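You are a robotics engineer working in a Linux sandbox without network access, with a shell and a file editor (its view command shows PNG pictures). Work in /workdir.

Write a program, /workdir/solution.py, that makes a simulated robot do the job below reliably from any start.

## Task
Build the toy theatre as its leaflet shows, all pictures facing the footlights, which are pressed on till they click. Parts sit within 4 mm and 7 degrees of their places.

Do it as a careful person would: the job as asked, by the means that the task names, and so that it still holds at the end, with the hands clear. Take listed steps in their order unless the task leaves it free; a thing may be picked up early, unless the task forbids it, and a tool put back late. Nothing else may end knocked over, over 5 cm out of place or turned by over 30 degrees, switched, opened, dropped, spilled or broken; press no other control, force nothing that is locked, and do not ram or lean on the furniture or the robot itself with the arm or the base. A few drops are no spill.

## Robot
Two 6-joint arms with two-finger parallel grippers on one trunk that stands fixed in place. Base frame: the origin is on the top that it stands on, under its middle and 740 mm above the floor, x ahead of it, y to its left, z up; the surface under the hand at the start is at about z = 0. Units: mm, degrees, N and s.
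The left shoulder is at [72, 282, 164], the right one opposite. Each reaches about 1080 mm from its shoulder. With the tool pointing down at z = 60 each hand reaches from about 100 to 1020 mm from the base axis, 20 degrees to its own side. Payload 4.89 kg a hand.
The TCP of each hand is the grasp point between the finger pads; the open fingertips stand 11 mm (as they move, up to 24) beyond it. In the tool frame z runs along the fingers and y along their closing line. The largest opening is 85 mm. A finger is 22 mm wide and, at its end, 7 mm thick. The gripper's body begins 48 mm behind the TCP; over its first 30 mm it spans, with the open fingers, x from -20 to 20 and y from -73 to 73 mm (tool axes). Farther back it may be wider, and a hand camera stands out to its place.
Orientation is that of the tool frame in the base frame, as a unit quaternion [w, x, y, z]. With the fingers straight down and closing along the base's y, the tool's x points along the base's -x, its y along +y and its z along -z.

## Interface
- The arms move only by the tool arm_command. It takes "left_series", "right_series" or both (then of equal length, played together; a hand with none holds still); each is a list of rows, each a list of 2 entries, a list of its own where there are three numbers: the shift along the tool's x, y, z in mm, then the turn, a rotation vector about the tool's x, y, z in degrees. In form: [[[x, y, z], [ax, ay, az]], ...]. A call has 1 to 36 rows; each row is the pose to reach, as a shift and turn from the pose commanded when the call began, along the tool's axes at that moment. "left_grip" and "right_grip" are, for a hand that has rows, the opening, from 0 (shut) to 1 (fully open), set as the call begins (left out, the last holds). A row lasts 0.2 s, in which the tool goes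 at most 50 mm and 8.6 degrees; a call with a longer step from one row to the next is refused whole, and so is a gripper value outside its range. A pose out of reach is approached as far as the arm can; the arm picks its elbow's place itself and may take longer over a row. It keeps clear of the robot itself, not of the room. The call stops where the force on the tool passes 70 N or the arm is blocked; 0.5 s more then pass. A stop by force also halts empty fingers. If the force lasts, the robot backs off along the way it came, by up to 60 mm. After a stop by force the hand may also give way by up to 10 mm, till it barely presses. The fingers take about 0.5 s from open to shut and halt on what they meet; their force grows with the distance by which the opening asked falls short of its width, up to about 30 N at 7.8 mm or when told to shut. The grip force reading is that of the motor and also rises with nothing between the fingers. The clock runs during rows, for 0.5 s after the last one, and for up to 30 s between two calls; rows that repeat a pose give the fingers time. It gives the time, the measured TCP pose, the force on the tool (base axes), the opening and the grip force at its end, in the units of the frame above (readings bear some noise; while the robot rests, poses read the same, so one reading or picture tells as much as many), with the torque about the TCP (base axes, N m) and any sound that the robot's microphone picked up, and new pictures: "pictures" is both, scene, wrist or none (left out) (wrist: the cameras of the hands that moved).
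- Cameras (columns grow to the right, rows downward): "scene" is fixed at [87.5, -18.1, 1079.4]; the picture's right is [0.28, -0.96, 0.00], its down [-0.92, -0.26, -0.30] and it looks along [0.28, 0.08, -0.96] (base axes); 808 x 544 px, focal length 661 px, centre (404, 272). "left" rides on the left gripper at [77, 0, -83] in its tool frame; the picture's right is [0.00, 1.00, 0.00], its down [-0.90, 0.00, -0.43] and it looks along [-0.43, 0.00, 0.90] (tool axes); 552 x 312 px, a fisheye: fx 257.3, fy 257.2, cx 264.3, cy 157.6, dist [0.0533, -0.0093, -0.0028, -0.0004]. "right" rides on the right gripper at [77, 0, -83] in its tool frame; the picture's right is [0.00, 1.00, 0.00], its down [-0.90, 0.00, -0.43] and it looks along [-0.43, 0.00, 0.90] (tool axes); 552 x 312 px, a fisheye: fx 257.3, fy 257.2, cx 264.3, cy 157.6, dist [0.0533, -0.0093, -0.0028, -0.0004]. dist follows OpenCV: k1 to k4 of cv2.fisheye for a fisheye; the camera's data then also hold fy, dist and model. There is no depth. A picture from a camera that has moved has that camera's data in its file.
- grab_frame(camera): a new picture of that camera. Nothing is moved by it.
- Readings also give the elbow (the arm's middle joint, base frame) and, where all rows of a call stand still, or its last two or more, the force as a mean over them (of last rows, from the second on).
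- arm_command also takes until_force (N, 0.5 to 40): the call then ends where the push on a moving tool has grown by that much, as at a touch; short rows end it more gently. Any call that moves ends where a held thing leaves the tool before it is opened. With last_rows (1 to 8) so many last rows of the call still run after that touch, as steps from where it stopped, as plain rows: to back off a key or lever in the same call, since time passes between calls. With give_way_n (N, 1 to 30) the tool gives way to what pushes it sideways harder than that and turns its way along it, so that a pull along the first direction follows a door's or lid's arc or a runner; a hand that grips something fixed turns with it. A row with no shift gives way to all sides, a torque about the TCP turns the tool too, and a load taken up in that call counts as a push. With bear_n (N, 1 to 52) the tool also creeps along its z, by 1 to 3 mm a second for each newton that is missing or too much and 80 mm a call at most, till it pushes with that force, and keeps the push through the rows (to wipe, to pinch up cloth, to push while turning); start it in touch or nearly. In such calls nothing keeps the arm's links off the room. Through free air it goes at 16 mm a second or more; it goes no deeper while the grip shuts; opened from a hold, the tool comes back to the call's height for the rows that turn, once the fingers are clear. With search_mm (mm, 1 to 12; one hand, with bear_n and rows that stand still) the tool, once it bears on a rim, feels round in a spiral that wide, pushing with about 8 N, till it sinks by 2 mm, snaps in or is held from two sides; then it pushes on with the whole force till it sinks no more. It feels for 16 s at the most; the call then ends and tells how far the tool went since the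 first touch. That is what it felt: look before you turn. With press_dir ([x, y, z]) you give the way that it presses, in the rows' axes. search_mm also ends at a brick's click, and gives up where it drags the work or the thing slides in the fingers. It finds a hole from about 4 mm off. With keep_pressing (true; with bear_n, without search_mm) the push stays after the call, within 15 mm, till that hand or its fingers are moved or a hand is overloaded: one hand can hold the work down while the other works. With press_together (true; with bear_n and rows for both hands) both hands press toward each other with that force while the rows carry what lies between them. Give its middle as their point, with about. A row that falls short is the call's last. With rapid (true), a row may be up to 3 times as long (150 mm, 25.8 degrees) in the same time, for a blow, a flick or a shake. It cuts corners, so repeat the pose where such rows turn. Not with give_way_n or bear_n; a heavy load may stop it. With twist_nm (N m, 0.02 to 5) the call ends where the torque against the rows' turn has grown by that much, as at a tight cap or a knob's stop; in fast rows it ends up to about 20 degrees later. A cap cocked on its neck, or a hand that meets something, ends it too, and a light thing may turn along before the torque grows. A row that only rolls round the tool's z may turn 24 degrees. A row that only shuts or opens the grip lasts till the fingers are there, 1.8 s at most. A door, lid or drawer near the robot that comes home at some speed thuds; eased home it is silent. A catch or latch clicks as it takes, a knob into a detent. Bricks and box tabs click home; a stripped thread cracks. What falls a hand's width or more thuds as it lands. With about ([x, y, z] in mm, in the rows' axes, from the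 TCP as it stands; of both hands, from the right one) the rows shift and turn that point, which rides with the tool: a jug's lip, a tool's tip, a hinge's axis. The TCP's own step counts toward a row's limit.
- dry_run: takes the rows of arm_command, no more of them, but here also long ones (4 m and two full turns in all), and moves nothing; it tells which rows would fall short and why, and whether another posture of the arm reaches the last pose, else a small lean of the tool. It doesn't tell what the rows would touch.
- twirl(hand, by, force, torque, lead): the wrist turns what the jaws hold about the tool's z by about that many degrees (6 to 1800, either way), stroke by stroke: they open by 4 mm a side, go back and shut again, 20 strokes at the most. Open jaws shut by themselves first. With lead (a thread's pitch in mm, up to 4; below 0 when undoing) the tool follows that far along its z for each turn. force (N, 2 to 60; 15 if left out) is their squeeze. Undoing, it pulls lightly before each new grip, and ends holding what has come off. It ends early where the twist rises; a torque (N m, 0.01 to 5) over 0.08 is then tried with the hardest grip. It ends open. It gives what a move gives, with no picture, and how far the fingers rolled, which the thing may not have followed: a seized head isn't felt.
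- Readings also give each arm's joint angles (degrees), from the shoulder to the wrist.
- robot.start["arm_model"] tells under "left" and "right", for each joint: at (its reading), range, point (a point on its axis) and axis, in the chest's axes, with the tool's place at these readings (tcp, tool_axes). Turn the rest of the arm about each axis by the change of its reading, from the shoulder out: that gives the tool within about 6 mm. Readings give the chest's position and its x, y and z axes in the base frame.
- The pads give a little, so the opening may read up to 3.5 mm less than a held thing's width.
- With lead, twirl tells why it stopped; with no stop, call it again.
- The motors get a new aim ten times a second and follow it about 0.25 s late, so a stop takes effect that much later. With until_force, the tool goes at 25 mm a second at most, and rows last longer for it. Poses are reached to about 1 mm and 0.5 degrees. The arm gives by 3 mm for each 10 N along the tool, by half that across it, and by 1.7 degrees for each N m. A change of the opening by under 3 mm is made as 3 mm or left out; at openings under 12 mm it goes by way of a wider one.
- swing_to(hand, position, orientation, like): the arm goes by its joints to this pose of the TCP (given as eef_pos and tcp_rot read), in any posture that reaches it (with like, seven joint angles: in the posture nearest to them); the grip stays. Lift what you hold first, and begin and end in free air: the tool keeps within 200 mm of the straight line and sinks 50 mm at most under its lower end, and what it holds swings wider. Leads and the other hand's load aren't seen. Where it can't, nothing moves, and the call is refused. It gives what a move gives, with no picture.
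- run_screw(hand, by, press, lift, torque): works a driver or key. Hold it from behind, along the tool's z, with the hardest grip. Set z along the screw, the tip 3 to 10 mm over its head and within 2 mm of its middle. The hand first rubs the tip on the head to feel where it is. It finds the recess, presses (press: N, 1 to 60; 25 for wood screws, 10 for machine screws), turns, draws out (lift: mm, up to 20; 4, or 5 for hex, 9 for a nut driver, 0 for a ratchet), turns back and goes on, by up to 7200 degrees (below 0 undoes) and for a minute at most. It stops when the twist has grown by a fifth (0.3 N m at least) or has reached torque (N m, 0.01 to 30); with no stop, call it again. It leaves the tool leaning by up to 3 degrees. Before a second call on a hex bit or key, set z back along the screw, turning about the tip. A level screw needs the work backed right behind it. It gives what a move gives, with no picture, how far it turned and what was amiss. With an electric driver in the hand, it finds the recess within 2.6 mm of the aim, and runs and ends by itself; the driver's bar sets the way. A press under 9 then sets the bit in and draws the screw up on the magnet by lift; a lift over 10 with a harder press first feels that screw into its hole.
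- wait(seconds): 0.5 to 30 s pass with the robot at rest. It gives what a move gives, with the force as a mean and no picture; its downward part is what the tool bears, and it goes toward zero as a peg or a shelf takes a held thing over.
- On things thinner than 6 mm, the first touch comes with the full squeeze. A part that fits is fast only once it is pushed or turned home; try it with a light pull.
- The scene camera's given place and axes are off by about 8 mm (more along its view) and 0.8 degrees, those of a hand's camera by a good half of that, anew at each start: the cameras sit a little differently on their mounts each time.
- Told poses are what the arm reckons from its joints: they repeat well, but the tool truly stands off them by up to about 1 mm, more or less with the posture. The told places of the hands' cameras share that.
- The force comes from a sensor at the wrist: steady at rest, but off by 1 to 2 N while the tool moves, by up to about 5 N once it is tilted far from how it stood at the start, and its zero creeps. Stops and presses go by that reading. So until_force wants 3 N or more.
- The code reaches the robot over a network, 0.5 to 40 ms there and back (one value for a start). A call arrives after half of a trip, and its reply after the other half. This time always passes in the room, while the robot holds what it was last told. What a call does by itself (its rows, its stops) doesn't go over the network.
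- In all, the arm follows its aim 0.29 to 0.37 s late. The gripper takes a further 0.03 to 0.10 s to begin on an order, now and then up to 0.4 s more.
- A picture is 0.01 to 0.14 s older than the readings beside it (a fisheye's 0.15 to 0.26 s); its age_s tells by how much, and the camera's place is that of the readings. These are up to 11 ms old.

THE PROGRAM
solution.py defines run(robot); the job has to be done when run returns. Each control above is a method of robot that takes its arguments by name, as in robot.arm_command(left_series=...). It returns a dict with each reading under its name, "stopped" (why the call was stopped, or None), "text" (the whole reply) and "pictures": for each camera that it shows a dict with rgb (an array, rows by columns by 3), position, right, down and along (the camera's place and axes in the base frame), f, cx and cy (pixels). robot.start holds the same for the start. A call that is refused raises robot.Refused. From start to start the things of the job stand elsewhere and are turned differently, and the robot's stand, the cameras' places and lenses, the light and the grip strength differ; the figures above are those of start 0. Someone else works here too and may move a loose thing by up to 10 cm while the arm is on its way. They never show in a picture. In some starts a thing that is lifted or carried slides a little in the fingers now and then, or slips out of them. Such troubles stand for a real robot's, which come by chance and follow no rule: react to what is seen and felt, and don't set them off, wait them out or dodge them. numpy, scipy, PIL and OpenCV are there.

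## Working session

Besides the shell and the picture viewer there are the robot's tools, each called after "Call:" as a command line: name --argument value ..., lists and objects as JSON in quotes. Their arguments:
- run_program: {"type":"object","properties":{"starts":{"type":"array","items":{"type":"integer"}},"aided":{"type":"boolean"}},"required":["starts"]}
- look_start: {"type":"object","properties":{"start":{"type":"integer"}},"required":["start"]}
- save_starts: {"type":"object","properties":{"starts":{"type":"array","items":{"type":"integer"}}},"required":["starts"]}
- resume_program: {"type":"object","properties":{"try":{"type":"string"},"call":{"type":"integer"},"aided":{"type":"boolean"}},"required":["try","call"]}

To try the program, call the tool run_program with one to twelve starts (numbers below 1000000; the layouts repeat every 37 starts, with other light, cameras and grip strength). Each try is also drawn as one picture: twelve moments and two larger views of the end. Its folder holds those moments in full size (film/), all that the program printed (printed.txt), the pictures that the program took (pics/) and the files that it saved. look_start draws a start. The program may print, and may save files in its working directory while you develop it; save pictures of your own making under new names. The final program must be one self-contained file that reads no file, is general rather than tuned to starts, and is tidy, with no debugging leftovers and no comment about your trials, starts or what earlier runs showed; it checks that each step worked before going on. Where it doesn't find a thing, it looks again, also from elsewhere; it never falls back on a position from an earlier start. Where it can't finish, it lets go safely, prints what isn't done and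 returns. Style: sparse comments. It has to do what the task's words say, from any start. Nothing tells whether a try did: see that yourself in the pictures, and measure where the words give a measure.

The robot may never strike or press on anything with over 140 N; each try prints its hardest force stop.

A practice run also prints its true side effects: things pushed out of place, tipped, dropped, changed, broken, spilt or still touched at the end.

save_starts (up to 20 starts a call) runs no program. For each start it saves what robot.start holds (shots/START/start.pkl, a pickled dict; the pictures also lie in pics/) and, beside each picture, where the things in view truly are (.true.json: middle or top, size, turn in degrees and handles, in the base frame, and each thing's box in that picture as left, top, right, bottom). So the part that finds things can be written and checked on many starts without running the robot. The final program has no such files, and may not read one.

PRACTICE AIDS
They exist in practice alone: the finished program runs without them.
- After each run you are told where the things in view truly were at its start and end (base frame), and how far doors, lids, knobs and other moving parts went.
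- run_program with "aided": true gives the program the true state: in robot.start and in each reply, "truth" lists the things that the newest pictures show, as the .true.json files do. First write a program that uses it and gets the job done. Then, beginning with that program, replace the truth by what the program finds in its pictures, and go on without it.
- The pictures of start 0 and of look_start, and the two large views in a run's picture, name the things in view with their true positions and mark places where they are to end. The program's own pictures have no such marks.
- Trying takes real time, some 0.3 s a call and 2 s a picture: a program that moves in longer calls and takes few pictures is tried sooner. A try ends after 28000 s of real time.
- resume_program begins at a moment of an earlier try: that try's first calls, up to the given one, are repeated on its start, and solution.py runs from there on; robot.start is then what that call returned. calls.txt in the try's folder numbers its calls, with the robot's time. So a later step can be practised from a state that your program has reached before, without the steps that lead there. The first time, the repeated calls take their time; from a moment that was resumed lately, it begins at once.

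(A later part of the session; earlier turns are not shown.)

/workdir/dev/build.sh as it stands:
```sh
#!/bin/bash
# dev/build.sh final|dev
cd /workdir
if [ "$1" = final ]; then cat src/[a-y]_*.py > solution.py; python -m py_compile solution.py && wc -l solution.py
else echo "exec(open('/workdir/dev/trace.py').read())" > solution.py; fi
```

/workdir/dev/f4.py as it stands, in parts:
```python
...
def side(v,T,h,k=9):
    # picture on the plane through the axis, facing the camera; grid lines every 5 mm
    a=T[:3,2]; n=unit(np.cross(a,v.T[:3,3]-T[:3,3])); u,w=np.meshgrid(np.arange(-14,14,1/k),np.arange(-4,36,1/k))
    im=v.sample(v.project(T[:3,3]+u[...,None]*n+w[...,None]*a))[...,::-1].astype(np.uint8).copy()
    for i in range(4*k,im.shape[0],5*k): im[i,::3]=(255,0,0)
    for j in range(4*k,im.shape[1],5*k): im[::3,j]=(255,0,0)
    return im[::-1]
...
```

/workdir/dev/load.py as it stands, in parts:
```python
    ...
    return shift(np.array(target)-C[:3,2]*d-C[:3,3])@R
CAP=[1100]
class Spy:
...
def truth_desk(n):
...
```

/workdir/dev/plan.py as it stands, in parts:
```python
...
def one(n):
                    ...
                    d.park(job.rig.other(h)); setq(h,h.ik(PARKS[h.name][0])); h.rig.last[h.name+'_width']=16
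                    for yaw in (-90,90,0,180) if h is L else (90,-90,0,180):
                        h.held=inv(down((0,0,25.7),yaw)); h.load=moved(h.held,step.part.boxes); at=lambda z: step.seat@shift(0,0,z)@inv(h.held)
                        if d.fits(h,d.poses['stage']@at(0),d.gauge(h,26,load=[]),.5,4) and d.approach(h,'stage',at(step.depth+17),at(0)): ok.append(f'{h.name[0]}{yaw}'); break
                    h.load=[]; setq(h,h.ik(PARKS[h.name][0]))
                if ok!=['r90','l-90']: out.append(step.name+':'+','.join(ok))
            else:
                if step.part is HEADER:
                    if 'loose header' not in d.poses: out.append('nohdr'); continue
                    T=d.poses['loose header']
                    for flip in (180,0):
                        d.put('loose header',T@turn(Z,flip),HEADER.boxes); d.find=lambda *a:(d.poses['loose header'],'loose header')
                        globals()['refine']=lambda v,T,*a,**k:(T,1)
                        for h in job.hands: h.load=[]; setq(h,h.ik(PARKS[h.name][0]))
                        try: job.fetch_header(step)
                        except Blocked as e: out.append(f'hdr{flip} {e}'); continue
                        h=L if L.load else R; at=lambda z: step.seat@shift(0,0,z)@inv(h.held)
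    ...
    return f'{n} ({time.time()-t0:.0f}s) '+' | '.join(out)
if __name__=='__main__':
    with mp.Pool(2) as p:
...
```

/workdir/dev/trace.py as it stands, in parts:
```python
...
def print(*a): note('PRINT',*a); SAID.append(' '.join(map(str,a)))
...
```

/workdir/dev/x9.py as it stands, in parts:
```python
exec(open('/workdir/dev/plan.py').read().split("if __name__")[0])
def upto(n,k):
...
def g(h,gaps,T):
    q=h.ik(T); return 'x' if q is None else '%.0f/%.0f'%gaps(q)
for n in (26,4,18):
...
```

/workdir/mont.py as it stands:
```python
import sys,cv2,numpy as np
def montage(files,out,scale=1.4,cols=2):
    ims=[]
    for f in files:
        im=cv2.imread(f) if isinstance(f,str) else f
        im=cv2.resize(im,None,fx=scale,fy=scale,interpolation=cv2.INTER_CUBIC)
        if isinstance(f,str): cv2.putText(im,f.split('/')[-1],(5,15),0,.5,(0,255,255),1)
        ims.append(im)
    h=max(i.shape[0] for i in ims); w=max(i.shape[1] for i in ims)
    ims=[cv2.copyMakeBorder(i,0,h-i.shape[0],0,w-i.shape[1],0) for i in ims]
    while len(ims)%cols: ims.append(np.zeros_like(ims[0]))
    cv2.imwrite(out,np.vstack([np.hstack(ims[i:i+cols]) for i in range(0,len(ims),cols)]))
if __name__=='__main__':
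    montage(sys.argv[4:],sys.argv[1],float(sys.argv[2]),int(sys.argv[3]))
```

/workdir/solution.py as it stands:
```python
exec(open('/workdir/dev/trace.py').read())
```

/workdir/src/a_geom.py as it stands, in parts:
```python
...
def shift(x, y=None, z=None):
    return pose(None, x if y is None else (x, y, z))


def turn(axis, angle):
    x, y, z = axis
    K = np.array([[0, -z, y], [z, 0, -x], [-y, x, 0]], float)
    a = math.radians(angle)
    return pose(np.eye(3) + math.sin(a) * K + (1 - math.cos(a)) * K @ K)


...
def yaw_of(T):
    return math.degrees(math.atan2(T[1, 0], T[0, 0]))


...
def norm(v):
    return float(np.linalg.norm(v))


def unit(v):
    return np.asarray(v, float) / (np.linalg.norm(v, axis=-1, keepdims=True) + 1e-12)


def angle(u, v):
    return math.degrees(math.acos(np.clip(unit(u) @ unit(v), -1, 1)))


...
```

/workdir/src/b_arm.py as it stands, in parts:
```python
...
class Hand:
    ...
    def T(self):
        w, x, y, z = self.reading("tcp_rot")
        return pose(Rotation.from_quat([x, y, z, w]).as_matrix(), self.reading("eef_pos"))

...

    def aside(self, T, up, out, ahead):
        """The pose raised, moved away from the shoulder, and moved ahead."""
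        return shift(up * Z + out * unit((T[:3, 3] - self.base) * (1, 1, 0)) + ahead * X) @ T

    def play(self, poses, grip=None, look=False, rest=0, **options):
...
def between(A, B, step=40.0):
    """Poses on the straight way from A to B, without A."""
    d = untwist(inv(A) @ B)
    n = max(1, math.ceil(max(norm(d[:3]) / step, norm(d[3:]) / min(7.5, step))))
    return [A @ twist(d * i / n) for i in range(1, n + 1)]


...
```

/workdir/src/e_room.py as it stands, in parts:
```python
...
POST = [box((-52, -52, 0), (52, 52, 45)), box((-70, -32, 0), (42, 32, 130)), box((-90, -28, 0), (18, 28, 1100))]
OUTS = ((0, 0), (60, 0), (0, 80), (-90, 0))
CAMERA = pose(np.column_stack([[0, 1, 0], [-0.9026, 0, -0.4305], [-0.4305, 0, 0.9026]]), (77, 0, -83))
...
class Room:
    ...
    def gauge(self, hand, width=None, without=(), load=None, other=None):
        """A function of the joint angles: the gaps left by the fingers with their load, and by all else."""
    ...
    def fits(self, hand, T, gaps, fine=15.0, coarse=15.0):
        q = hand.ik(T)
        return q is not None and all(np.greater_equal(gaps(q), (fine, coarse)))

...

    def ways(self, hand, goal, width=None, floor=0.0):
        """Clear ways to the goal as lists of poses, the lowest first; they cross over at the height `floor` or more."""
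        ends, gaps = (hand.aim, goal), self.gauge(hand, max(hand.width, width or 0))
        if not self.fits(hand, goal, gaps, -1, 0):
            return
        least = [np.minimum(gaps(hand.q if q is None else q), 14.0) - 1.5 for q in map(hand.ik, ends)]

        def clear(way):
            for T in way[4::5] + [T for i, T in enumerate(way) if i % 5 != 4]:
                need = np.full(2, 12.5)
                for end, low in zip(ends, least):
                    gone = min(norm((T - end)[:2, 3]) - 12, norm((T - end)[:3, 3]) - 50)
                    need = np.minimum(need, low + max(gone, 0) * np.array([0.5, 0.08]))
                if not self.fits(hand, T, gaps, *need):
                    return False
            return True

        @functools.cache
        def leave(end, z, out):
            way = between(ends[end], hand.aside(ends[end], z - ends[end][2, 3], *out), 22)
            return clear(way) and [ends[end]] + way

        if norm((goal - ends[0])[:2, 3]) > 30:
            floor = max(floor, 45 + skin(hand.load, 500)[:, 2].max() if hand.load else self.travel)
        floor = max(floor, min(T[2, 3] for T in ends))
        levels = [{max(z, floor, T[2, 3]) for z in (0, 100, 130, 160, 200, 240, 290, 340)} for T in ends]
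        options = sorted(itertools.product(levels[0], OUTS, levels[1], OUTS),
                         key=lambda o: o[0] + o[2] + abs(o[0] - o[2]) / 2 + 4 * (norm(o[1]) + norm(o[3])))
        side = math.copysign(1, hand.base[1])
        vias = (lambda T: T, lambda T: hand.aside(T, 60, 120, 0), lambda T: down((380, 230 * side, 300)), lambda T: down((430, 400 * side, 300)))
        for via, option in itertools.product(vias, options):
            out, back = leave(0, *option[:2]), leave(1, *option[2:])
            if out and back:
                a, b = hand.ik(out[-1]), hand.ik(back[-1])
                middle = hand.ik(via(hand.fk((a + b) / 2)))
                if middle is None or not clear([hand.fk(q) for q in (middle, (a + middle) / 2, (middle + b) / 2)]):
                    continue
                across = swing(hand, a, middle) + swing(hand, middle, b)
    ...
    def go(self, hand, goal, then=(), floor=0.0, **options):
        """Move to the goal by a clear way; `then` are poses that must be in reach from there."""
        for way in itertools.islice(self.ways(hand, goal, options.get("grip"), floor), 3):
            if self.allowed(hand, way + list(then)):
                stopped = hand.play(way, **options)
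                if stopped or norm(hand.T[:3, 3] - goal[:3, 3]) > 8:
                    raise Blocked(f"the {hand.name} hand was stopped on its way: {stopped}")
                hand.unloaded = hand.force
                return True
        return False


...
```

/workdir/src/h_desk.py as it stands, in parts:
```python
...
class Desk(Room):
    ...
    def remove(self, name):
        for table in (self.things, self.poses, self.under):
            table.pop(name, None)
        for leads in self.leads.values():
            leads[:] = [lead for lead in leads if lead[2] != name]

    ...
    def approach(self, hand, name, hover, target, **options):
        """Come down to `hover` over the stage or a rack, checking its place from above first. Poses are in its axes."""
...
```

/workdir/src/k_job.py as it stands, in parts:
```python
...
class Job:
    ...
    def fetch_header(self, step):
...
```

```bash
cd /workdir && cat > dev/x10.py <<'EOF'
exec(open('/workdir/dev/plan.py').read().split("if __name__")[0])
def upto(n,k):
    job=truth_desk(n); d=job.desk
    for s in job.todo[:k]: d.remove(s.name); d.put(s.name,d.poses['stage']@s.seat,s.part.boxes,'stage')
    return job,d,job.todo[k]
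def g(h,gaps,T):
    q=h.ik(T); return 'x' if q is None else '%.0f/%.0f'%gaps(q)
for n in (4,31):
  for flip in (0,180):
    job,d,step=upto(n,13); T=d.poses['loose header']@turn(Z,flip); print(n,flip,T[:3,3].round(),round(yaw_of(T)),round(angle(T[:3,2],Z)), 'fig',d.poses['figures'][:2,3].round(),'stage',d.poses['stage'][:2,3].round(),'leaf',d.poses['leaflet'][:2,3].round())
    d.put('loose header',T,HEADER.boxes); d.find=lambda *a:(d.poses['loose header'],'loose header')
    refine=lambda v,T,*a,**k:(T,1)
    try: job.fetch_header(step)
    except Blocked as e: print(e); continue
    L,R=job.hands; h=L if L.load else R; at=lambda z: step.seat@shift(0,0,z)@inv(h.held)
    gaps=d.gauge(h)
    print(' ',h.name,'q',h.q.round(),'now',g(h,gaps,h.aim))
    for o in OUTS:
        print('   out',o,[g(h,gaps,h.aside(h.aim,(z-h.aim[2,3]),*o)) for z in (100,160,240,290)],[g(h,gaps,T) for T in between(h.aim,h.aside(h.aim,200-h.aim[2,3],*o),22)])
    G=d.poses['stage']@at(step.depth+17); print('  goal',g(h,gaps,G),h.ik(G).round(), d.approach(h,'stage',at(step.depth+17),at(0)))
EOF
OMP_NUM_THREADS=1 python dev/x10.py
```

```text
4 0 [ 679. -203.    0.] -8 0 fig [ 396. -171.] stage [349. 118.] leaf [555. 109.]
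  right q [ -2.  25. 114. 158.  68.  97.] now 16/7
   out (0, 0) ['16/7', '16/7', '-1/7', '12/7'] ['16/7', '16/7', '16/7', '16/7', '16/7', '10/7']
   out (60, 0) ['-40/-36', '-40/-36', '-40/-36', '-40/-36'] ['8/10', '0/4', '-8/-4', '-16/-12', '-24/-20', '-32/-28', '-40/-36']
   out (0, 80) ['-63/-60', '-64/-60', '-64/-60', '-64/-60'] ['5/7', '-6/-2', '-18/-14', '-29/-25', '-41/-37', '-52/-48', '-64/-60']
   out (-90, 0) ['21/-14', '25/-14', '58/-14', '85/-14'] ['21/4', '25/1', '22/-2', '9/-5', '14/-8', '23/-11', '39/-14']
  goal 7/54 [ 47.   3. 117. 138.  74. 139.] False
4 180 [ 679. -203.    0.] 172 0 fig [ 396. -171.] stage [349. 118.] leaf [555. 109.]
  right q [ -2.  25. 114. 158.  68.  97.] now 16/7
   out (0, 0) ['16/7', '16/7', '-1/7', '12/7'] ['16/7', '16/7', '16/7', '16/7', '16/7', '10/7']
   out (60, 0) ['-40/-36', '-40/-36', '-40/-36', '-40/-36'] ['8/10', '0/4', '-8/-4', '-16/-12', '-24/-20', '-32/-28', '-40/-36']
   out (0, 80) ['-63/-60', '-64/-60', '-64/-60', '-64/-60'] ['5/7', '-6/-2', '-18/-14', '-29/-25', '-41/-37', '-52/-48', '-64/-60']
   out (-90, 0) ['21/-14', '25/-14', '58/-14', '85/-14'] ['21/4', '25/1', '22/-2', '9/-5', '14/-8', '23/-11', '39/-14']
  goal 7/61 [ 61.  26.  76.  82. 102. -28.] False
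31 0 [ 564. -297.    5.] 140 3 fig [ 369. -280.] stage [351.  37.] leaf [555.   9.]
  right q [ -0.  15. 115. 129.  92. 130.] now 16/26
   out (0, 0) ['16/36', '7/62', '41/79', '68/79'] ['18/34', '8/43', '4/52', '6/61', '15/72', '23/79']
   out (60, 0) ['15/5', '18/16', '-1/21', '18/21'] ['23/28', '19/28', '16/29', '12/30', '8/31', '4/29', '0/21']
   out (0, 80) ['4/-1', '4/-1', '4/-1', '4/-1'] ['27/27', '26/27', '25/28', '25/28', '24/22', '15/11', '4/-1']
   out (-90, 0) ['31/96', '74/101', '116/101', '143/101'] ['12/43', '11/60', '22/78', '39/97', '56/101', '75/101', '95/101']
  goal 7/86 [ 50.   5. 108. 113.  90. -32.] False
31 180 [ 564. -297.    5.] -40 3 fig [ 369. -280.] stage [351.  37.] leaf [555.   9.]
  right q [ -0.  15. 115. 129.  92. -50.] now 16/74
   out (0, 0) ['16/74', '7/74', '41/74', '68/74'] ['18/74', '8/74', '4/74', '6/74', '15/74', '23/74']
   out (60, 0) ['15/47', '18/47', '-1/47', '18/47'] ['23/74', '19/74', '16/74', '12/72', '8/63', '4/55', '0/47']
   out (0, 80) ['4/25', '4/25', '4/25', '4/25'] ['27/74', '26/74', '25/71', '25/59', '24/48', '15/36', '4/25']
   out (-90, 0) ['31/74', '74/74', '116/74', '143/74'] ['12/74', '11/74', '22/74', '39/74', '56/74', '75/74', '95/74']
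  goal 7/86 [ 50.   5. 108. 113.  90. -32.] False
```

```bash
cd /workdir && python - <<'EOF'
import re
p='src/b_arm.py'; s=open(p).read()
s=s.replace('''    def aside(self, T, up, out, ahead):
        """The pose raised, moved away from the shoulder, and moved ahead."""
        return shift(up * Z + out * unit((T[:3, 3] - self.base) * (1, 1, 0)) + ahead * X) @ T
''','''    def aside(self, T, up, out, ahead=0.0, wide=0.0):
        """The pose raised, moved away from the shoulder, moved ahead, and moved to this arm's side."""
        return shift(out * unit((T[:3, 3] - self.base) * (1, 1, 0)) + (ahead, wide * np.sign(self.base[1]), up)) @ T
''')
open(p,'w').write(s)
p='src/e_room.py'; s=open(p).read()
s=s.replace("OUTS = ((0, 0), (60, 0), (0, 80), (-90, 0))","OUTS = ((0, 0, 0), (60, 0, 0), (0, 80, 0), (-90, 0, 0), (0, 0, 70))")
s=s.replace("4 * (norm(o[1]) + norm(o[3])))","4 * (norm(o[1]) + norm(o[3])))")
s=s.replace("hand.aside(T, 60, 120, 0)","hand.aside(T, 60, 120)")
s=s.replace('''    def ways(self, hand, goal, width=None, floor=0.0):''','''    def ways(self, hand, goal, width=None, floor=0.0, margin=14.0):''')
s=s.replace("np.minimum(gaps(hand.q if q is None else q), 14.0) - 1.5","np.minimum(gaps(hand.q if q is None else q), margin) - 1.5")
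s=s.replace("need = np.full(2, 12.5)","need = np.full(2, margin - 1.5)")
s=s.replace('''        for way in itertools.islice(self.ways(hand, goal, options.get("grip"), floor), 3):
''','''        ways = (way for margin in ((14, 8) if hand.load else (14,)) for way in self.ways(hand, goal, options.get("grip"), floor, margin))
        for way in itertools.islice(ways, 3):
''')
open(p,'w').write(s)
EOF
OMP_NUM_THREADS=1 python dev/x10.py | grep -v "^   out"; time OMP_NUM_THREADS=1 python dev/plan.py
```

```text
4 0 [ 679. -203.    0.] -8 0 fig [ 396. -171.] stage [349. 118.] leaf [555. 109.]
  right q [ -2.  25. 114. 158.  68.  97.] now 16/7
  goal 7/54 [ 47.   3. 117. 138.  74. 139.] False
4 180 [ 679. -203.    0.] 172 0 fig [ 396. -171.] stage [349. 118.] leaf [555. 109.]
  right q [ -2.  25. 114. 158.  68.  97.] now 16/7
  goal 7/61 [ 61.  26.  76.  82. 102. -28.] False
31 0 [ 564. -297.    5.] 140 3 fig [ 369. -280.] stage [351.  37.] leaf [555.   9.]
  right q [ -0.  15. 115. 129.  92. 130.] now 16/26
  goal 7/86 [ 50.   5. 108. 113.  90. -32.] True
31 180 [ 564. -297.    5.] -40 3 fig [ 369. -280.] stage [351.  37.] leaf [555.   9.]
  right q [ -0.  15. 115. 129.  92. -50.] now 16/74
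  goal 7/86 [ 50.   5. 108. 113.  90. -32.] True
0 (10s) 
1 (7s) 
2 (8s) hdr180:r/8 | hdr0:r/8
3 (7s) 
4 (12s) hdr180:r/10 | hdr0:r/10
5 (7s) hdr180:r/12 | hdr0:r/12
6 (7s) 
7 (6s) hdr180:r/12 | hdr0:r/12
8 (6s) 
9 (7s) 
10 (7s) hdr180:r/12 | hdr0:r/12
11 (6s) 
12 (7s) 
13 (7s) 
14 (7s) 
15 (8s) 
16 (6s) 
17 (7s) hdr180:r/9 | hdr0:r/9
18 (9s) waves:l-90/24 | relay | pillar 1:l-90/0 | hdr180:r/12 | hdr0:r/12 | finial 1:l-90
19 (7s) hdr180:r/12 | hdr0:r/12
20 (6s) hdr180:r/12 | hdr0:r/12
21 (7s) 
22 (7s) 
23 (7s) hdr180:r/8 | hdr0:r/8
24 (7s) hdr180:r/20 | hdr0:r/20
25 (7s) 
26 (7s) hdr180:r/12 | hdr0:r/12
27 (8s) hdr180:r/8 | hdr0:r/8
28 (7s) hdr180:r/12 | hdr0:r/12
29 (11s) waves:l-90/24 | relay | pillar 1:l-90/0 | hdr180:r/12 | hdr0:r/12
30 (7s) hdr180:r/12 | hdr0:r/12
31 (7s) 
32 (7s) 
33 (6s) 
34 (7s) 
35 (6s) 
36 (8s) hdr180:r/12 | hdr0:r/12
real	2m16.328s
user	4m28.547s
sys	0m0.151s
```

```bash
cd /workdir && cat >> dev/x10.py <<'EOF'
    if n==4:
      for w in (85,32,14):
        L.rig.last['left_width']=w; gaps=d.gauge(h)
        print('   w',w,[ [g(h,gaps,T) for T in between(h.aim,h.aside(h.aim,z-h.aim[2,3],0,0,70),22)] for z in (160,)], next(d.ways(h,G,margin=8),None) is not None, next(d.ways(h,shift(0,0,20)@G,margin=8),None) is not None)
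EOF
OMP_NUM_THREADS=1 python dev/x10.py | grep -v "^   out" | head -12; grep -n "hdr" dev/plan.py | head -3
```

```text
4 0 [ 679. -203.    0.] -8 0 fig [ 396. -171.] stage [349. 118.] leaf [555. 109.]
  right q [ -2.  25. 114. 158.  68.  97.] now 16/7
  goal 7/54 [ 47.   3. 117. 138.  74. 139.] False
   w 85 [['16/-4', '16/-15', '16/-26', '16/-37', '16/-48']] False False
   w 32 [['16/-4', '16/-15', '16/-26', '16/-37', '16/-48']] False False
   w 14 [['16/-4', '16/-15', '16/-26', '16/-37', '16/-48']] False False
4 180 [ 679. -203.    0.] 172 0 fig [ 396. -171.] stage [349. 118.] leaf [555. 109.]
  right q [ -2.  25. 114. 158.  68.  97.] now 16/7
  goal 7/61 [ 61.  26.  76.  82. 102. -28.] False
   w 85 [['16/-4', '16/-15', '16/-26', '16/-37', '16/-48']] False False
   w 32 [['16/-4', '16/-15', '16/-26', '16/-37', '16/-48']] False False
   w 14 [['16/-4', '16/-15', '16/-26', '16/-37', '16/-48']] False False
32:                    if 'loose header' not in d.poses: out.append('nohdr'); continue
39:                        except Blocked as e: out.append(f'hdr{flip} {e}'); continue
41:                        out+=[f'hdr{flip}:{h.name[0]}/{angle(h.T[:3,2],-Z):.0f}']*(angle(h.T[:3,2],-Z)>7)
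```

```bash
cd /workdir && python - <<'EOF'
p='src/e_room.py'; s=open(p).read()
old=s[s.index("        ends, gaps = (hand.aim, goal)"):s.index("        if norm((goal - ends[0])[:2, 3]) > 30:")]
new='''        ends, gauges = (hand.aim, goal), (self.gauge(hand, max(hand.width, width or 0)), self.gauge(hand, width))
        if not self.fits(hand, goal, gauges[1], -1, 0):
            return
        least = [np.minimum(gaps(hand.q if q is None else q), margin) - 1.5 for gaps, q in zip(gauges, map(hand.ik, ends))]

        def clear(way, gaps=gauges[0]):
            for T in way[4::5] + [T for i, T in enumerate(way) if i % 5 != 4]:
                need = np.full(2, margin - 1.5)
                for end, low in zip(ends, least):
                    gone = min(norm((T - end)[:2, 3]) - 12, norm((T - end)[:3, 3]) - 50)
                    need = np.minimum(need, low + max(gone, 0) * np.array([0.5, 0.08]))
                if not self.fits(hand, T, gaps, *need):
                    return False
            return True

        @functools.cache
        def leave(end, z, out):
            way = between(ends[end], hand.aside(ends[end], z - ends[end][2, 3], *out), 22)
            return clear(way, gauges[end]) and [ends[end]] + way

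'''
s=s.replace(old,new)
open(p,'w').write(s)
EOF
OMP_NUM_THREADS=1 python dev/x10.py | grep -v "^   " | head -12; sed -i 's/^CAP=\[1100\]/CAP=[1500]/' dev/load.py; dev/build.sh dev
```

```text
4 0 [ 679. -203.    0.] -8 0 fig [ 396. -171.] stage [349. 118.] leaf [555. 109.]
  right q [  9.  28. 101. 138.  93. -74.] now 17/4
  goal 7/83 [ 55.  13.  98. 111.  90. -36.] True
4 180 [ 679. -203.    0.] 172 0 fig [ 396. -171.] stage [349. 118.] leaf [555. 109.]
  right q [  9.  28. 101. 138.  93. 106.] now 17/4
  goal 7/83 [ 55.  13.  98. 111.  90. -36.] True
31 0 [ 564. -297.    5.] 140 3 fig [ 369. -280.] stage [351.  37.] leaf [555.   9.]
  right q [ -0.  15. 115. 129.  92. 130.] now 16/26
  goal 7/86 [ 50.   5. 108. 113.  90. -32.] True
31 180 [ 564. -297.    5.] -40 3 fig [ 369. -280.] stage [351.  37.] leaf [555.   9.]
  right q [ -0.  15. 115. 129.  92. -50.] now 16/74
  goal 7/86 [ 50.   5. 108. 113.  90. -32.] True
```

Call:
run_program --starts '[0,4,15,18,26,31,24,7]'

```text
start 0: the program ran to its end; ended at 793 s after 443 calls; force stops 0; side effects: none; picture: runs/018_start0/film.png
truly, at the start (base frame, mm): theatre stage middle [336.0, 134.0, 14.0], turned -90.0 degrees; waves panel middle [291.0, 379.0, 27.0], turned -90.0 degrees; sailing boat figure middle [417.0, -189.0, 44.0], turned -89.0 degrees; whale figure middle [415.0, -90.0, 37.0], turned -89.0 degrees; lighthouse figure middle [486.0, -128.0, 58.0], turned -89.0 degrees; houses panel middle [361.0, 379.0, 41.0], turned -90.0 degrees; fir tree figure middle [487.0, -198.0, 59.0], turned -89.0 degrees; clock tower figure middle [484.0, -58.0, 60.0], turned -89.0 degrees; hills panel middle [431.0, 379.0, 54.0], turned -90.0 degrees; sky panel middle [503.0, 379.0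, 68.0], turned -90.0 degrees; pillar middle [419.0, -284.0, 77.0], turned -89.0 degrees; finial middle [263.0, 430.0, 25.0], turned -16.0 degrees; pillar middle [489.0, -283.0, 77.0], turned -89.0 degrees; finial middle [159.0, 480.0, 16.0], turned -86.0 degrees; theatre header middle [224.0, -16.0, 28.0], turned -3.0 degrees; footlight middle [314.0, 254.0, 9.0], turned 158.0 degrees
truly, at the end (base frame, mm): theatre stage middle [340.0, 135.0, 14.0], turned -90.0 degrees; waves panel middle [288.0, 136.0, 25.0], turned -90.0 degrees; sailing boat figure middle [311.0, 176.0, 42.0], turned -91.0 degrees; whale figure middle [310.0, 109.0, 35.0], turned -91.0 degrees; lighthouse figure middle [331.0, 71.0, 56.0], turned -90.0 degrees; houses panel middle [354.0, 135.0, 39.0], turned -91.0 degrees; fir tree figure middle [377.0, 195.0, 57.0], turned -90.0 degrees; clock tower figure middle [374.0, 140.0, 58.0], turned -90.0 degrees; hills panel middle [400.0, 135.0, 52.0], turned -90.0 degrees; sky panel middle [420.0, 135.0, 66.0], turned -91.0 degrees; pillar middle [263.0, 234.0, 75.0], turned -90.0 degrees; finial middle [262.0, 38.0, 148.0], turned 118.0 degrees; pillar middle [261.0, 38.0, 75.0], turned -90.0 degrees; finial middle [264.0, 233.0, 148.0], turned -148.0 degrees; theatre header middle [263.0, 136.0, 146.0], turned -90.0 degrees; footlight middle [261.0, 176.0, 29.0], turned 176.0 degrees
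The theatre is built.

start 4: the program ran to its end; ended at 1065 s after 516 calls; force stops 0; side effects: none; picture: runs/018_start4/film.png
truly, at the start (base frame, mm): theatre stage middle [349.0, 118.0, 14.0], turned -89.0 degrees; waves panel middle [291.0, 379.0, 27.0], turned -90.0 degrees; sailing boat figure middle [421.0, -191.0, 44.0], turned -90.0 degrees; whale figure middle [421.0, -91.0, 37.0], turned -90.0 degrees; lighthouse figure middle [491.0, -131.0, 58.0], turned -90.0 degrees; houses panel middle [361.0, 379.0, 41.0], turned -90.0 degrees; fir tree figure middle [491.0, -201.0, 59.0], turned -90.0 degrees; clock tower figure middle [491.0, -61.0, 60.0], turned -90.0 degrees; hills panel middle [432.0, 379.0, 54.0], turned -90.0 degrees; sky panel middle [503.0, 379.0, 68.0], turned -90.0 degrees; pillar middle [421.0, -286.0, 77.0], turned -90.0 degrees; finial middle [466.0, 211.0, 8.0], turned 7.0 degrees; pillar middle [491.0, -286.0, 77.0], turned -90.0 degrees; finial middle [185.0, 473.0, 16.0], turned -166.0 degrees; theatre header middle [679.0, -203.0, 21.0], turned -98.0 degrees; footlight middle [180.0, 183.0, 9.0], turned -4.0 degrees
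truly, at the end (base frame, mm): theatre stage middle [360.0, 122.0, 14.0], turned -89.0 degrees; waves panel middle [308.0, 121.0, 25.0], turned -89.0 degrees; sailing boat figure middle [329.0, 162.0, 42.0], turned -89.0 degrees; whale figure middle [332.0, 96.0, 35.0], turned -89.0 degrees; lighthouse figure middle [352.0, 59.0, 56.0], turned -89.0 degrees; houses panel middle [376.0, 122.0, 39.0], turned -89.0 degrees; fir tree figure middle [396.0, 182.0, 57.0], turned -89.0 degrees; clock tower figure middle [396.0, 128.0, 58.0], turned -89.0 degrees; hills panel middle [420.0, 123.0, 52.0], turned -89.0 degrees; sky panel middle [442.0, 123.0, 66.0], turned -89.0 degrees; pillar middle [281.0, 219.0, 75.0], turned -89.0 degrees; finial middle [401.0, 384.0, 30.0], turned -145.0 degrees; pillar middle [283.0, 23.0, 75.0], turned -89.0 degrees; finial middle [383.0, 365.0, 30.0], turned -61.0 degrees; theatre header middle [283.0, 122.0, 146.0], turned -90.0 degrees; footlight middle [280.0, 161.0, 29.0], turned -94.0 degrees
hing on the way down | finial 1: the fingers meet something on the way down | Stopped: the fingers meet something on the way down. Not done: finial 1, finial 2.

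start 15: the program ran to its end; ended at 735 s after 386 calls; force stops 0; side effects: none; picture: runs/018_start15/film.png
truly, at the start (base frame, mm): theatre stage middle [336.0, 134.0, 14.0], turned -90.0 degrees; waves panel middle [291.0, 379.0, 27.0], turned -90.0 degrees; sailing boat figure middle [381.0, -182.0, 44.0], turned -92.0 degrees; whale figure middle [386.0, -82.0, 37.0], turned -92.0 degrees; lighthouse figure middle [454.0, -125.0, 58.0], turned -92.0 degrees; houses panel middle [361.0, 379.0, 41.0], turned -90.0 degrees; fir tree figure middle [451.0, -195.0, 59.0], turned -92.0 degrees; clock tower figure middle [457.0, -55.0, 60.0], turned -92.0 degrees; hills panel middle [431.0, 379.0, 54.0], turned -90.0 degrees; sky panel middle [503.0, 379.0, 68.0], turned -90.0 degrees; pillar middle [377.0, -277.0, 77.0], turned -92.0 degrees; finial middle [463.0, 620.0, 16.0], turned -51.0 degrees; pillar middle [447.0, -280.0, 77.0], turned -92.0 degrees; finial middle [501.0, 243.0, 16.0], turned -52.0 degrees; theatre header middle [344.0, -192.0, 30.0], turned -90.0 degrees; footlight middle [224.0, 369.0, 8.0], turned 168.0 degrees
truly, at the end (base frame, mm): theatre stage middle [342.0, 135.0, 14.0], turned -91.0 degrees; waves panel middle [291.0, 136.0, 25.0], turned -91.0 degrees; sailing boat figure middle [313.0, 176.0, 42.0], turned -91.0 degrees; whale figure middle [313.0, 109.0, 35.0], turned -91.0 degrees; lighthouse figure middle [334.0, 72.0, 56.0], turned -91.0 degrees; houses panel middle [356.0, 136.0, 39.0], turned -91.0 degrees; fir tree figure middle [381.0, 195.0, 57.0], turned -91.0 degrees; clock tower figure middle [380.0, 140.0, 58.0], turned -91.0 degrees; hills panel middle [402.0, 134.0, 52.0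], turned -91.0 degrees; sky panel middle [423.0, 134.0, 66.0], turned -91.0 degrees; pillar middle [266.0, 234.0, 75.0], turned -91.0 degrees; finial middle [263.0, 39.0, 148.0], turned 144.0 degrees; pillar middle [263.0, 39.0, 75.0], turned -91.0 degrees; finial middle [266.0, 234.0, 148.0], turned -142.0 degrees; theatre header middle [265.0, 136.0, 146.0], turned -91.0 degrees; footlight middle [263.0, 176.0, 29.0], turned 180.0 degrees
The theatre is built.

start 18: the program ran to its end; ended at 1237 s after 664 calls; force stops 0; side effects: none; picture: runs/018_start18/film.png
truly, at the start (base frame, mm): theatre stage middle [216.0, 88.0, 14.0], turned -94.0 degrees; waves panel middle [191.0, 329.0, 27.0], turned -90.0 degrees; sailing boat figure middle [302.0, -232.0, 44.0], turned -89.0 degrees; whale figure middle [301.0, -133.0, 37.0], turned -89.0 degrees; lighthouse figure middle [371.0, -172.0, 58.0], turned -89.0 degrees; houses panel middle [261.0, 329.0, 41.0], turned -90.0 degrees; fir tree figure middle [372.0, -242.0, 59.0], turned -89.0 degrees; clock tower figure middle [371.0, -102.0, 60.0], turned -89.0 degrees; hills panel middle [331.0, 329.0, 54.0], turned -90.0 degrees; sky panel middle [403.0, 329.0, 68.0], turned -90.0 degrees; pillar middle [303.0, -327.0, 77.0], turned -89.0 degrees; finial middle [501.0, 512.0, 16.0], turned 113.0 degrees; pillar middle [373.0, -327.0, 77.0], turned -89.0 degrees; finial middle [159.0, 490.0, 25.0], turned -77.0 degrees; theatre header middle [228.0, -294.0, 30.0], turned 91.0 degrees; footlight middle [137.0, 306.0, 9.0], turned -131.0 degrees
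truly, at the end (base frame, mm): theatre stage middle [218.0, 90.0, 14.0], turned -94.0 degrees; waves panel middle [166.0, 93.0, 25.0], turned -94.0 degrees; sailing boat figure middle [192.0, 132.0, 42.0], turned -94.0 degrees; whale figure middle [187.0, 65.0, 35.0], turned -94.0 degrees; lighthouse figure middle [205.0, 26.0, 56.0], turned -94.0 degrees; houses panel middle [231.0, 89.0, 39.0], turned -94.0 degrees; fir tree figure middle [258.0, 147.0, 57.0], turned -94.0 degrees; clock tower figure middle [256.0, 92.0, 58.0], turned -94.0 degrees; hills panel middle [276.0, 86.0, 52.0], turned -94.0 degrees; sky panel middle [299.0, 84.0, 66.0], turned -94.0 degrees; pillar middle [147.0, 193.0, 75.0], turned -94.0 degrees; finial middle [147.0, 193.0, 148.0], turned 19.0 degrees; pillar middle [132.0, -2.0, 75.0], turned -94.0 degrees; finial middle [133.0, -2.0, 148.0], turned 159.0 degrees; theatre header middle [140.0, 96.0, 146.0], turned -94.0 degrees; footlight middle [135.0, 56.0, 29.0], turned 171.0 degrees
The theatre is built.

start 26: the program ran to its end; ended at 998 s after 547 calls; force stops 0; side effects: none; picture: runs/018_start26/film.png
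truly, at the start (base frame, mm): theatre stage middle [345.0, 28.0, 14.0], turned -90.0 degrees; waves panel middle [291.0, 279.0, 27.0], turned -90.0 degrees; sailing boat figure middle [379.0, -292.0, 44.0], turned -89.0 degrees; whale figure middle [377.0, -192.0, 37.0], turned -89.0 degrees; lighthouse figure middle [448.0, -231.0, 58.0], turned -89.0 degrees; houses panel middle [361.0, 279.0, 41.0], turned -90.0 degrees; fir tree figure middle [449.0, -301.0, 59.0], turned -89.0 degrees; clock tower figure middle [447.0, -161.0, 60.0], turned -89.0 degrees; hills panel middle [431.0, 279.0, 54.0], turned -90.0 degrees; sky panel middle [503.0, 279.0, 68.0], turned -90.0 degrees; pillar middle [380.0, -387.0, 77.0], turned -89.0 degrees; finial middle [149.0, 174.0, 16.0], turned -72.0 degrees; pillar middle [450.0, -386.0, 77.0], turned -89.0 degrees; finial middle [579.0, 424.0, 8.0], turned 57.0 degrees; theatre header middle [236.0, -343.0, 30.0], turned -159.0 degrees; footlight middle [133.0, 300.0, 9.0], turned 41.0 degrees
truly, at the end (base frame, mm): theatre stage middle [348.0, 30.0, 14.0], turned -90.0 degrees; waves panel middle [296.0, 30.0, 25.0], turned -90.0 degrees; sailing boat figure middle [319.0, 70.0, 42.0], turned -90.0 degrees; whale figure middle [318.0, 4.0, 35.0], turned -90.0 degrees; lighthouse figure middle [342.0, -34.0, 56.0], turned -90.0 degrees; houses panel middle [362.0, 30.0, 39.0], turned -90.0 degrees; fir tree figure middle [384.0, 90.0, 57.0], turned -90.0 degrees; clock tower figure middle [384.0, 35.0, 58.0], turned -90.0 degrees; hills panel middle [408.0, 30.0, 52.0], turned -90.0 degrees; sky panel middle [429.0, 30.0, 66.0], turned -90.0 degrees; pillar middle [270.0, 128.0, 75.0], turned -90.0 degrees; finial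 middle [270.0, 128.0, 148.0], turned -162.0 degrees; pillar middle [270.0, -69.0, 75.0], turned -90.0 degrees; finial middle [398.0, 278.0, 38.0], turned 70.0 degrees; theatre header middle [277.0, 31.0, 146.0], turned -86.0 degrees; footlight middle [268.0, -10.0, 29.0], turned -149.0 degrees
nd again | finial 2: the stage cannot be found again | finial 2: the stage cannot be found again | Stopped: the stage cannot be found again. Not done: finial 2.

start 31: the program ran to its end; ended at 973 s after 512 calls; force stops 0; side effects: none; picture: runs/018_start31/film.png
truly, at the start (base frame, mm): theatre stage middle [351.0, 37.0, 14.0], turned -98.0 degrees; waves panel middle [291.0, 279.0, 27.0], turned -90.0 degrees; sailing boat figure middle [394.0, -300.0, 44.0], turned -91.0 degrees; whale figure middle [396.0, -200.0, 37.0], turned -91.0 degrees; lighthouse figure middle [465.0, -241.0, 58.0], turned -91.0 degrees; houses panel middle [361.0, 279.0, 41.0], turned -90.0 degrees; fir tree figure middle [463.0, -311.0, 59.0], turned -91.0 degrees; clock tower figure middle [467.0, -171.0, 60.0], turned -91.0 degrees; hills panel middle [431.0, 279.0, 54.0], turned -90.0 degrees; sky panel middle [503.0, 279.0, 68.0], turned -90.0 degrees; pillar middle [391.0, -395.0, 77.0], turned -91.0 degrees; finial middle [475.0, 488.0, 25.0], turned -129.0 degrees; pillar middle [461.0, -396.0, 77.0], turned -91.0 degrees; finial middle [329.0, 478.0, 25.0], turned 36.0 degrees; theatre header middle [564.0, -297.0, 26.0], turned 50.0 degrees; footlight middle [142.0, 200.0, 9.0], turned 143.0 degrees
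truly, at the end (base frame, mm): theatre stage middle [431.0, 26.0, 14.0], turned -98.0 degrees; waves panel middle [380.0, 33.0, 25.0], turned -98.0 degrees; sailing boat figure middle [408.0, 70.0, 42.0], turned -98.0 degrees; whale figure middle [398.0, 3.0, 35.0], turned -98.0 degrees; lighthouse figure middle [415.0, -36.0, 56.0], turned -98.0 degrees; houses panel middle [447.0, 23.0, 39.0], turned -98.0 degrees; fir tree figure middle [474.0, 80.0, 57.0], turned -98.0 degrees; clock tower figure middle [465.0, 26.0, 58.0], turned -98.0 degrees; hills panel middle [489.0, 18.0, 52.0], turned -98.0 degrees; sky panel middle [508.0, 15.0, 66.0], turned -98.0 degrees; pillar middle [368.0, 134.0, 75.0], turned -98.0 degrees; finial middle [341.0, -60.0, 148.0], turned 140.0 degrees; pillar middle [340.0, -60.0, 75.0], turned -98.0 degrees; finial middle [368.0, 134.0, 148.0], turned -61.0 degrees; theatre header middle [354.0, 36.0, 146.0], turned -98.0 degrees; footlight middle [347.0, -3.0, 29.0], turned -104.0 degrees
header: it does not go home | The theatre is built.

start 24: the program ran to its end; ended at 691 s after 382 calls; force stops 0; side effects: none; picture: runs/018_start24/film.png
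truly, at the start (base frame, mm): theatre stage middle [333.0, 28.0, 14.0], turned -83.0 degrees; waves panel middle [291.0, 279.0, 27.0], turned -90.0 degrees; sailing boat figure middle [413.0, -294.0, 44.0], turned -91.0 degrees; whale figure middle [415.0, -194.0, 37.0], turned -91.0 degrees; lighthouse figure middle [484.0, -235.0, 58.0], turned -91.0 degrees; houses panel middle [361.0, 279.0, 41.0], turned -90.0 degrees; fir tree figure middle [483.0, -305.0, 59.0], turned -91.0 degrees; clock tower figure middle [485.0, -165.0, 60.0], turned -91.0 degrees; hills panel middle [431.0, 279.0, 54.0], turned -90.0 degrees; sky panel middle [503.0, 279.0, 68.0], turned -90.0 degrees; pillar middle [412.0, -389.0, 77.0], turned -91.0 degrees; finial middle [500.0, 134.0, 16.0], turned 43.0 degrees; pillar middle [482.0, -390.0, 77.0], turned -91.0 degrees; finial middle [269.0, 487.0, 25.0], turned -141.0 degrees; theatre header middle [230.0, -308.0, 29.0], turned -176.0 degrees; footlight middle [259.0, 429.0, 18.0], turned 5.0 degrees
truly, at the end (base frame, mm): theatre stage middle [337.0, 29.0, 14.0], turned -83.0 degrees; waves panel middle [286.0, 24.0, 25.0], turned -83.0 degrees; sailing boat figure middle [301.0, 65.0, 42.0], turned -83.0 degrees; whale figure middle [310.0, 0.0, 35.0], turned -84.0 degrees; lighthouse figure middle [336.0, -36.0, 56.0], turned -83.0 degrees; houses panel middle [351.0, 31.0, 39.0], turned -83.0 degrees; fir tree figure middle [366.0, 93.0, 57.0], turned -83.0 degrees; clock tower figure middle [374.0, 39.0, 58.0], turned -83.0 degrees; hills panel middle [397.0, 37.0, 52.0], turned -83.0 degrees; sky panel middle [500.0, 279.0, 68.0], turned -90.0 degrees; pillar middle [412.0, -389.0, 77.0], turned -91.0 degrees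; finial middle [500.0, 134.0, 16.0], turned 43.0 degrees; pillar middle [482.0, -390.0, 77.0], turned -91.0 degrees; finial middle [270.0, 487.0, 25.0], turned -141.0 degrees; theatre header middle [230.0, -308.0, 29.0], turned -176.0 degrees; footlight middle [253.0, 60.0, 29.0], turned -94.0 degrees
ls does not stay put | sky: the panels does not stay put | Stopped: the panels does not stay put. Not done: sky, pillar 1, pillar 2, header, finial 1, finial 2.

start 7: the program ran to its end; ended at 950 s after 506 calls; force stops 0; side effects: none; picture: runs/018_start7/film.png
truly, at the start (base frame, mm): theatre stage middle [326.0, 35.0, 14.0], turned -89.0 degrees; waves panel middle [291.0, 279.0, 27.0], turned -90.0 degrees; sailing boat figure middle [400.0, -279.0, 44.0], turned -90.0 degrees; whale figure middle [400.0, -179.0, 37.0], turned -90.0 degrees; lighthouse figure middle [470.0, -219.0, 58.0], turned -90.0 degrees; houses panel middle [361.0, 279.0, 41.0], turned -90.0 degrees; fir tree figure middle [470.0, -289.0, 59.0], turned -90.0 degrees; clock tower figure middle [470.0, -149.0, 60.0], turned -90.0 degrees; hills panel middle [431.0, 279.0, 54.0], turned -90.0 degrees; sky panel middle [503.0, 279.0, 68.0], turned -90.0 degrees; pillar middle [399.0, -374.0, 77.0], turned -90.0 degrees; finial middle [183.0, 334.0, 16.0], turned 161.0 degrees; pillar middle [469.0, -374.0, 77.0], turned -90.0 degrees; theatre header middle [269.0, -366.0, 30.0], turned -109.0 degrees; footlight middle [384.0, 167.0, 8.0], turned 4.0 degrees; footlight middle [76.0, 120.0, 9.0], turned -119.0 degrees
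truly, at the end (base frame, mm): theatre stage middle [336.0, 35.0, 14.0], turned -89.0 degrees; waves panel middle [284.0, 34.0, 25.0], turned -89.0 degrees; sailing boat figure middle [305.0, 75.0, 42.0], turned -89.0 degrees; whale figure middle [306.0, 9.0, 35.0], turned -89.0 degrees; lighthouse figure middle [331.0, -29.0, 56.0], turned -89.0 degrees; houses panel middle [349.0, 35.0, 39.0], turned -89.0 degrees; fir tree figure middle [371.0, 96.0, 57.0], turned -89.0 degrees; clock tower figure middle [372.0, 40.0, 58.0], turned -89.0 degrees; hills panel middle [396.0, 36.0, 52.0], turned -89.0 degrees; sky panel middle [416.0, 36.0, 66.0], turned -89.0 degrees; pillar middle [257.0, 132.0, 75.0], turned -89.0 degrees; finial middle [377.0, 261.0, 30.0], turned 127.0 degrees; pillar middle [259.0, -64.0, 75.0], turned -89.0 degrees; finial middle [399.0, 280.0, 38.0], turned -136.0 degrees; theatre header middle [258.0, 35.0, 146.0], turned -89.0 degrees; footlight middle [255.0, 74.0, 29.0], turned 83.0 degrees
hing on the way down | finial 1: the fingers meet something on the way down | Stopped: the fingers meet something on the way down. Not done: finial 1, finial 2.
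```

```bash
cd /workdir && python dev/sum.py 018
```

```text
0 793s/350: fo1@23: R R 25 2 0 0 | sky@215: RELOC-panels RELOC-panels 30 0 | fi1@289: D*3 R 27 0 | fi2@321: R 27 0 [The theatre is built.]
4 1065s/393: fo1@23: 24 7 1 0 0 | fo2@41: R 24 6 1 0 0 | heade@261: [the right hand finds no clear way] -47! -2! 43! 88 34 -4 -4 35 14 0 | fi1@288: R x x x R x x x x x x x [the fingers meet something on the way do]!!! x!!!
7 950s/402: fo1@23: R 24 6 2 0 0 | house@120: 29 6 6 30 19 11 0 0 | sky@216: 40 [the hand meets something on its way] 85 42! 86 30 29 29 29 30 29 13 13 13 RELOC-stage 30 26 11 0 0 | fi1@321: [it is not where it was] x R LOST@351 [it has slipped out of the left hand] x R R [the fingers meet something on the way do]!!!!
15 735s/307: fo1@23: D*3 R 24 5 2 0 0 | fo2@56: 24 5 2 0 0 | fi2@289: 27 0 [The theatre is built.]
18 1237s/451: fo1@23: R 24 1 0 0 | fo2@52: D*57 R R R 24 5 1 0 0 | house@161: D*3 30 0 | sky@244: RELOC-panels 30 11 0 0 | heade@315: x x x x x x x x x x x x x x x x x x D*3 35 -1 | fi2@422: R 27 0 [The theatre is built.]
24 691s/280: fo1@23: R 24 2 1 1 | fo2@54: 24 5 2 1 1 | sky@206: RELOC-panels RELOC-panels RELOC-panels RELOC-panels [the panels does not stay put] RELOC-panels RELOC-panels RELOC-panels RELOC-panels! RELOC-panels RELOC-panels RELOC-panels RELOC-panels! RELOC-panels RELOC-panels RELOC-panels RELOC-panels! RELOC-panels RELOC-panels RELOC-panels RELOC-panels! RELOC-panels RELOC-panels RELOC-panels RELOC-panels! [the panels does not stay put. ]
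26 998s/398: fo1@23: R 24 2 0 0 | fo2@52: D*18 R LOST@63 [it has slipped out of the left hand] x x x R 24 1 0 0 | fi2@322: R RELOC-stage RELOC-stage [the stage cannot be found again] RELOC-stage! RELOC-stage! RELOC-stage! RELOC-stage! RELOC-stage! [the stage cannot be found again. ] R
31 973s/423: RELOC-stage | RELOC-stage | fo1@37: x 24 5 1 0 0 | fo2@60: R 24 6 2 0 0 | whale@107: 30 13 4 3 3 30 16 11 0 0 | sky@231: 30 14 14 14 30 28 10 0 0 | heade@289: 36 19 19 19 S 18 35 26 19 19 19 S 19 RELOC-stage 35 24 9 9 35 26 18 18 18 S 18 35 18 10 10 35 17 9 9 35 17 18 18 18 S 18 34 18 18 18 18 S 18 [it does not go home] 76 36 9 -1 | fi2@406: 27 -1 [The theatre is built.]
```

```bash
cd /workdir && grep -n "SNAP sky" -A32 runs/018_start24/calls.log | cut -c1-190 | sed 's/ M\[.*//' 
```

```text
425:# SNAP sky at call 206
426-207 t477.8 arm_ {'right_series': '13r [374.2, 9.6, -149.0, 0.1, 0.2, 96.6]'} -> [400.0, -279.4, 300.7] w14.0 F[-0.7, -0.1, -0.2]
427-208 t481.5 arm_ {'left_series': '14r [-82.6, -100.4, 129.0, 0.0, 0.0, 90.0]', 'left_grip': 0.18823529411764706, 'pictures': 'wrist'} -> [502.3, 278.4, 170.5] w17.1 F[-0.1, 0.5, 0.4]
428-# refine 1v T(397.6,339.5,0.0|y-0.0 t0) => [T(398.3,339.3,0.0|y-0.0 t0) 0.77]
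429-# refine 1v T(398.3,339.3,0.0|y-0.0 t0) => [T(398.4,339.3,0.0|y-0.1 t0) 0.86]
430-# refine 1v T(398.3,339.3,0.0|y-0.0 t0) => [T(398.3,339.3,0.0|y-0.0 t0) 0.44]
431-# > relocate left panels
432-209 t482.8 arm_ {'left_series': '3r [0.1, -0.0, -99.1, 0.0, 0.0, 0.0]'} -> [501.8, 278.4, 269.5] w17.1 F[-0.2, 0.5, -0.6]
433-210 t486.4 arm_ {'left_series': '14r [60.5, -132.5, -22.5, 10.6, 10.5, -89.6]', 'pictures': 'wrist'} -> [370.2, 339.2, 292.2] w17.1 F[0.6, -0.3, -0.4]
434-# match => [T(395.0,341.0,0.0|y-0.0 t0) 0.64]
435-# settle 1v T(395.0,341.0,0.0|y-0.0 t0) => [T(397.7,339.0,0.0|y-0.0 t0) 0.94]
436-211 t490.3 arm_ {'left_series': '14r [-157.4, -60.3, 87.2, -10.6, -10.6, 89.5]', 'left_grip': 0.18823529411764706, 'pictures': 'wrist'} -> [502.6, 278.6, 171.4] w17.1 F[0.0, 0.5, 0.3]
437-# refine 1v T(397.7,339.0,0.0|y-0.0 t0) => [T(398.4,339.6,0.0|y0.1 t0) 0.72]
438-# refine 1v T(398.4,339.6,0.0|y0.1 t0) => [T(398.4,339.6,0.0|y0.0 t0) 0.81]
439-# refine 1v T(398.4,339.6,0.0|y0.1 t0) => [T(398.4,339.6,0.0|y0.1 t0) 0.42]
440-# > relocate left panels
441-212 t491.6 arm_ {'left_series': '3r [0.0, -0.0, -98.9, 0.0, 0.0, 0.0]'} -> [501.9, 278.8, 270.0] w17.1 F[0.3, 0.4, -0.2]
442-213 t495.2 arm_ {'left_series': '14r [60.1, -132.4, -22.6, 10.7, 10.6, -89.5]', 'pictures': 'wrist'} -> [370.2, 339.2, 292.4] w17.1 F[0.8, 0.0, 0.0]
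443-# match => [T(395.0,341.0,0.0|y-0.0 t0) 0.66]
444-# settle 1v T(395.0,341.0,0.0|y-0.0 t0) => [T(397.8,338.9,0.0|y-0.0 t0) 0.93]
445-214 t499.1 arm_ {'left_series': '14r [-157.5, -60.2, 87.1, -10.6, -10.6, 89.5]', 'left_grip': 0.18823529411764706, 'pictures': 'wrist'} -> [503.0, 278.7, 171.3] w17.1 F[-0.4, 0.5, 0.2] M
446-# refine 1v T(397.8,338.9,0.0|y-0.0 t0) => [T(398.4,339.4,0.0|y-0.1 t0) 0.75]
447-# refine 1v T(398.4,339.4,0.0|y-0.1 t0) => [T(398.4,339.4,0.0|y-0.1 t0) 0.84]
448-# refine 1v T(398.4,339.4,0.0|y-0.1 t0) => [T(398.2,339.4,0.0|y-0.1 t0) 0.43]
449-# > relocate left panels
450-215 t500.4 arm_ {'left_series': '3r [0.0, 0.1, -99.0, 0.0, 0.0, 0.0]'} -> [502.7, 278.9, 270.1] w17.1 F[0.0, 0.1, -0.4]
451-216 t504.0 arm_ {'left_series': '14r [59.9, -132.7, -22.7, 10.7, 10.6, -89.6]', 'pictures': 'wrist'} -> [370.4, 339.1, 292.9] w17.1 F[0.6, -0.2, -0.1]
452-# match => [T(395.0,341.0,0.0|y-0.0 t0) 0.59]
453-# settle 1v T(395.0,341.0,0.0|y-0.0 t0) => [T(397.8,338.7,0.0|y-0.0 t0) 0.94]
454-217 t507.8 arm_ {'left_series': '14r [-157.4, -60.3, 87.3, -10.6, -10.6, 89.6]', 'left_grip': 0.18823529411764706, 'pictures': 'wrist'} -> [503.2, 278.4, 171.1] w17.1 F[-0.1, 0.4, 0.7] M
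455-# refine 1v T(397.8,338.7,0.0|y-0.0 t0) => [T(398.4,339.4,0.0|y-0.1 t0) 0.75]
456-# refine 1v T(398.4,339.4,0.0|y-0.1 t0) => [T(398.4,339.4,0.0|y-0.1 t0) 0.82]
457-# refine 1v T(398.4,339.4,0.0|y-0.1 t0) => [T(398.2,339.4,0.0|y-0.1 t0) 0.44]
```

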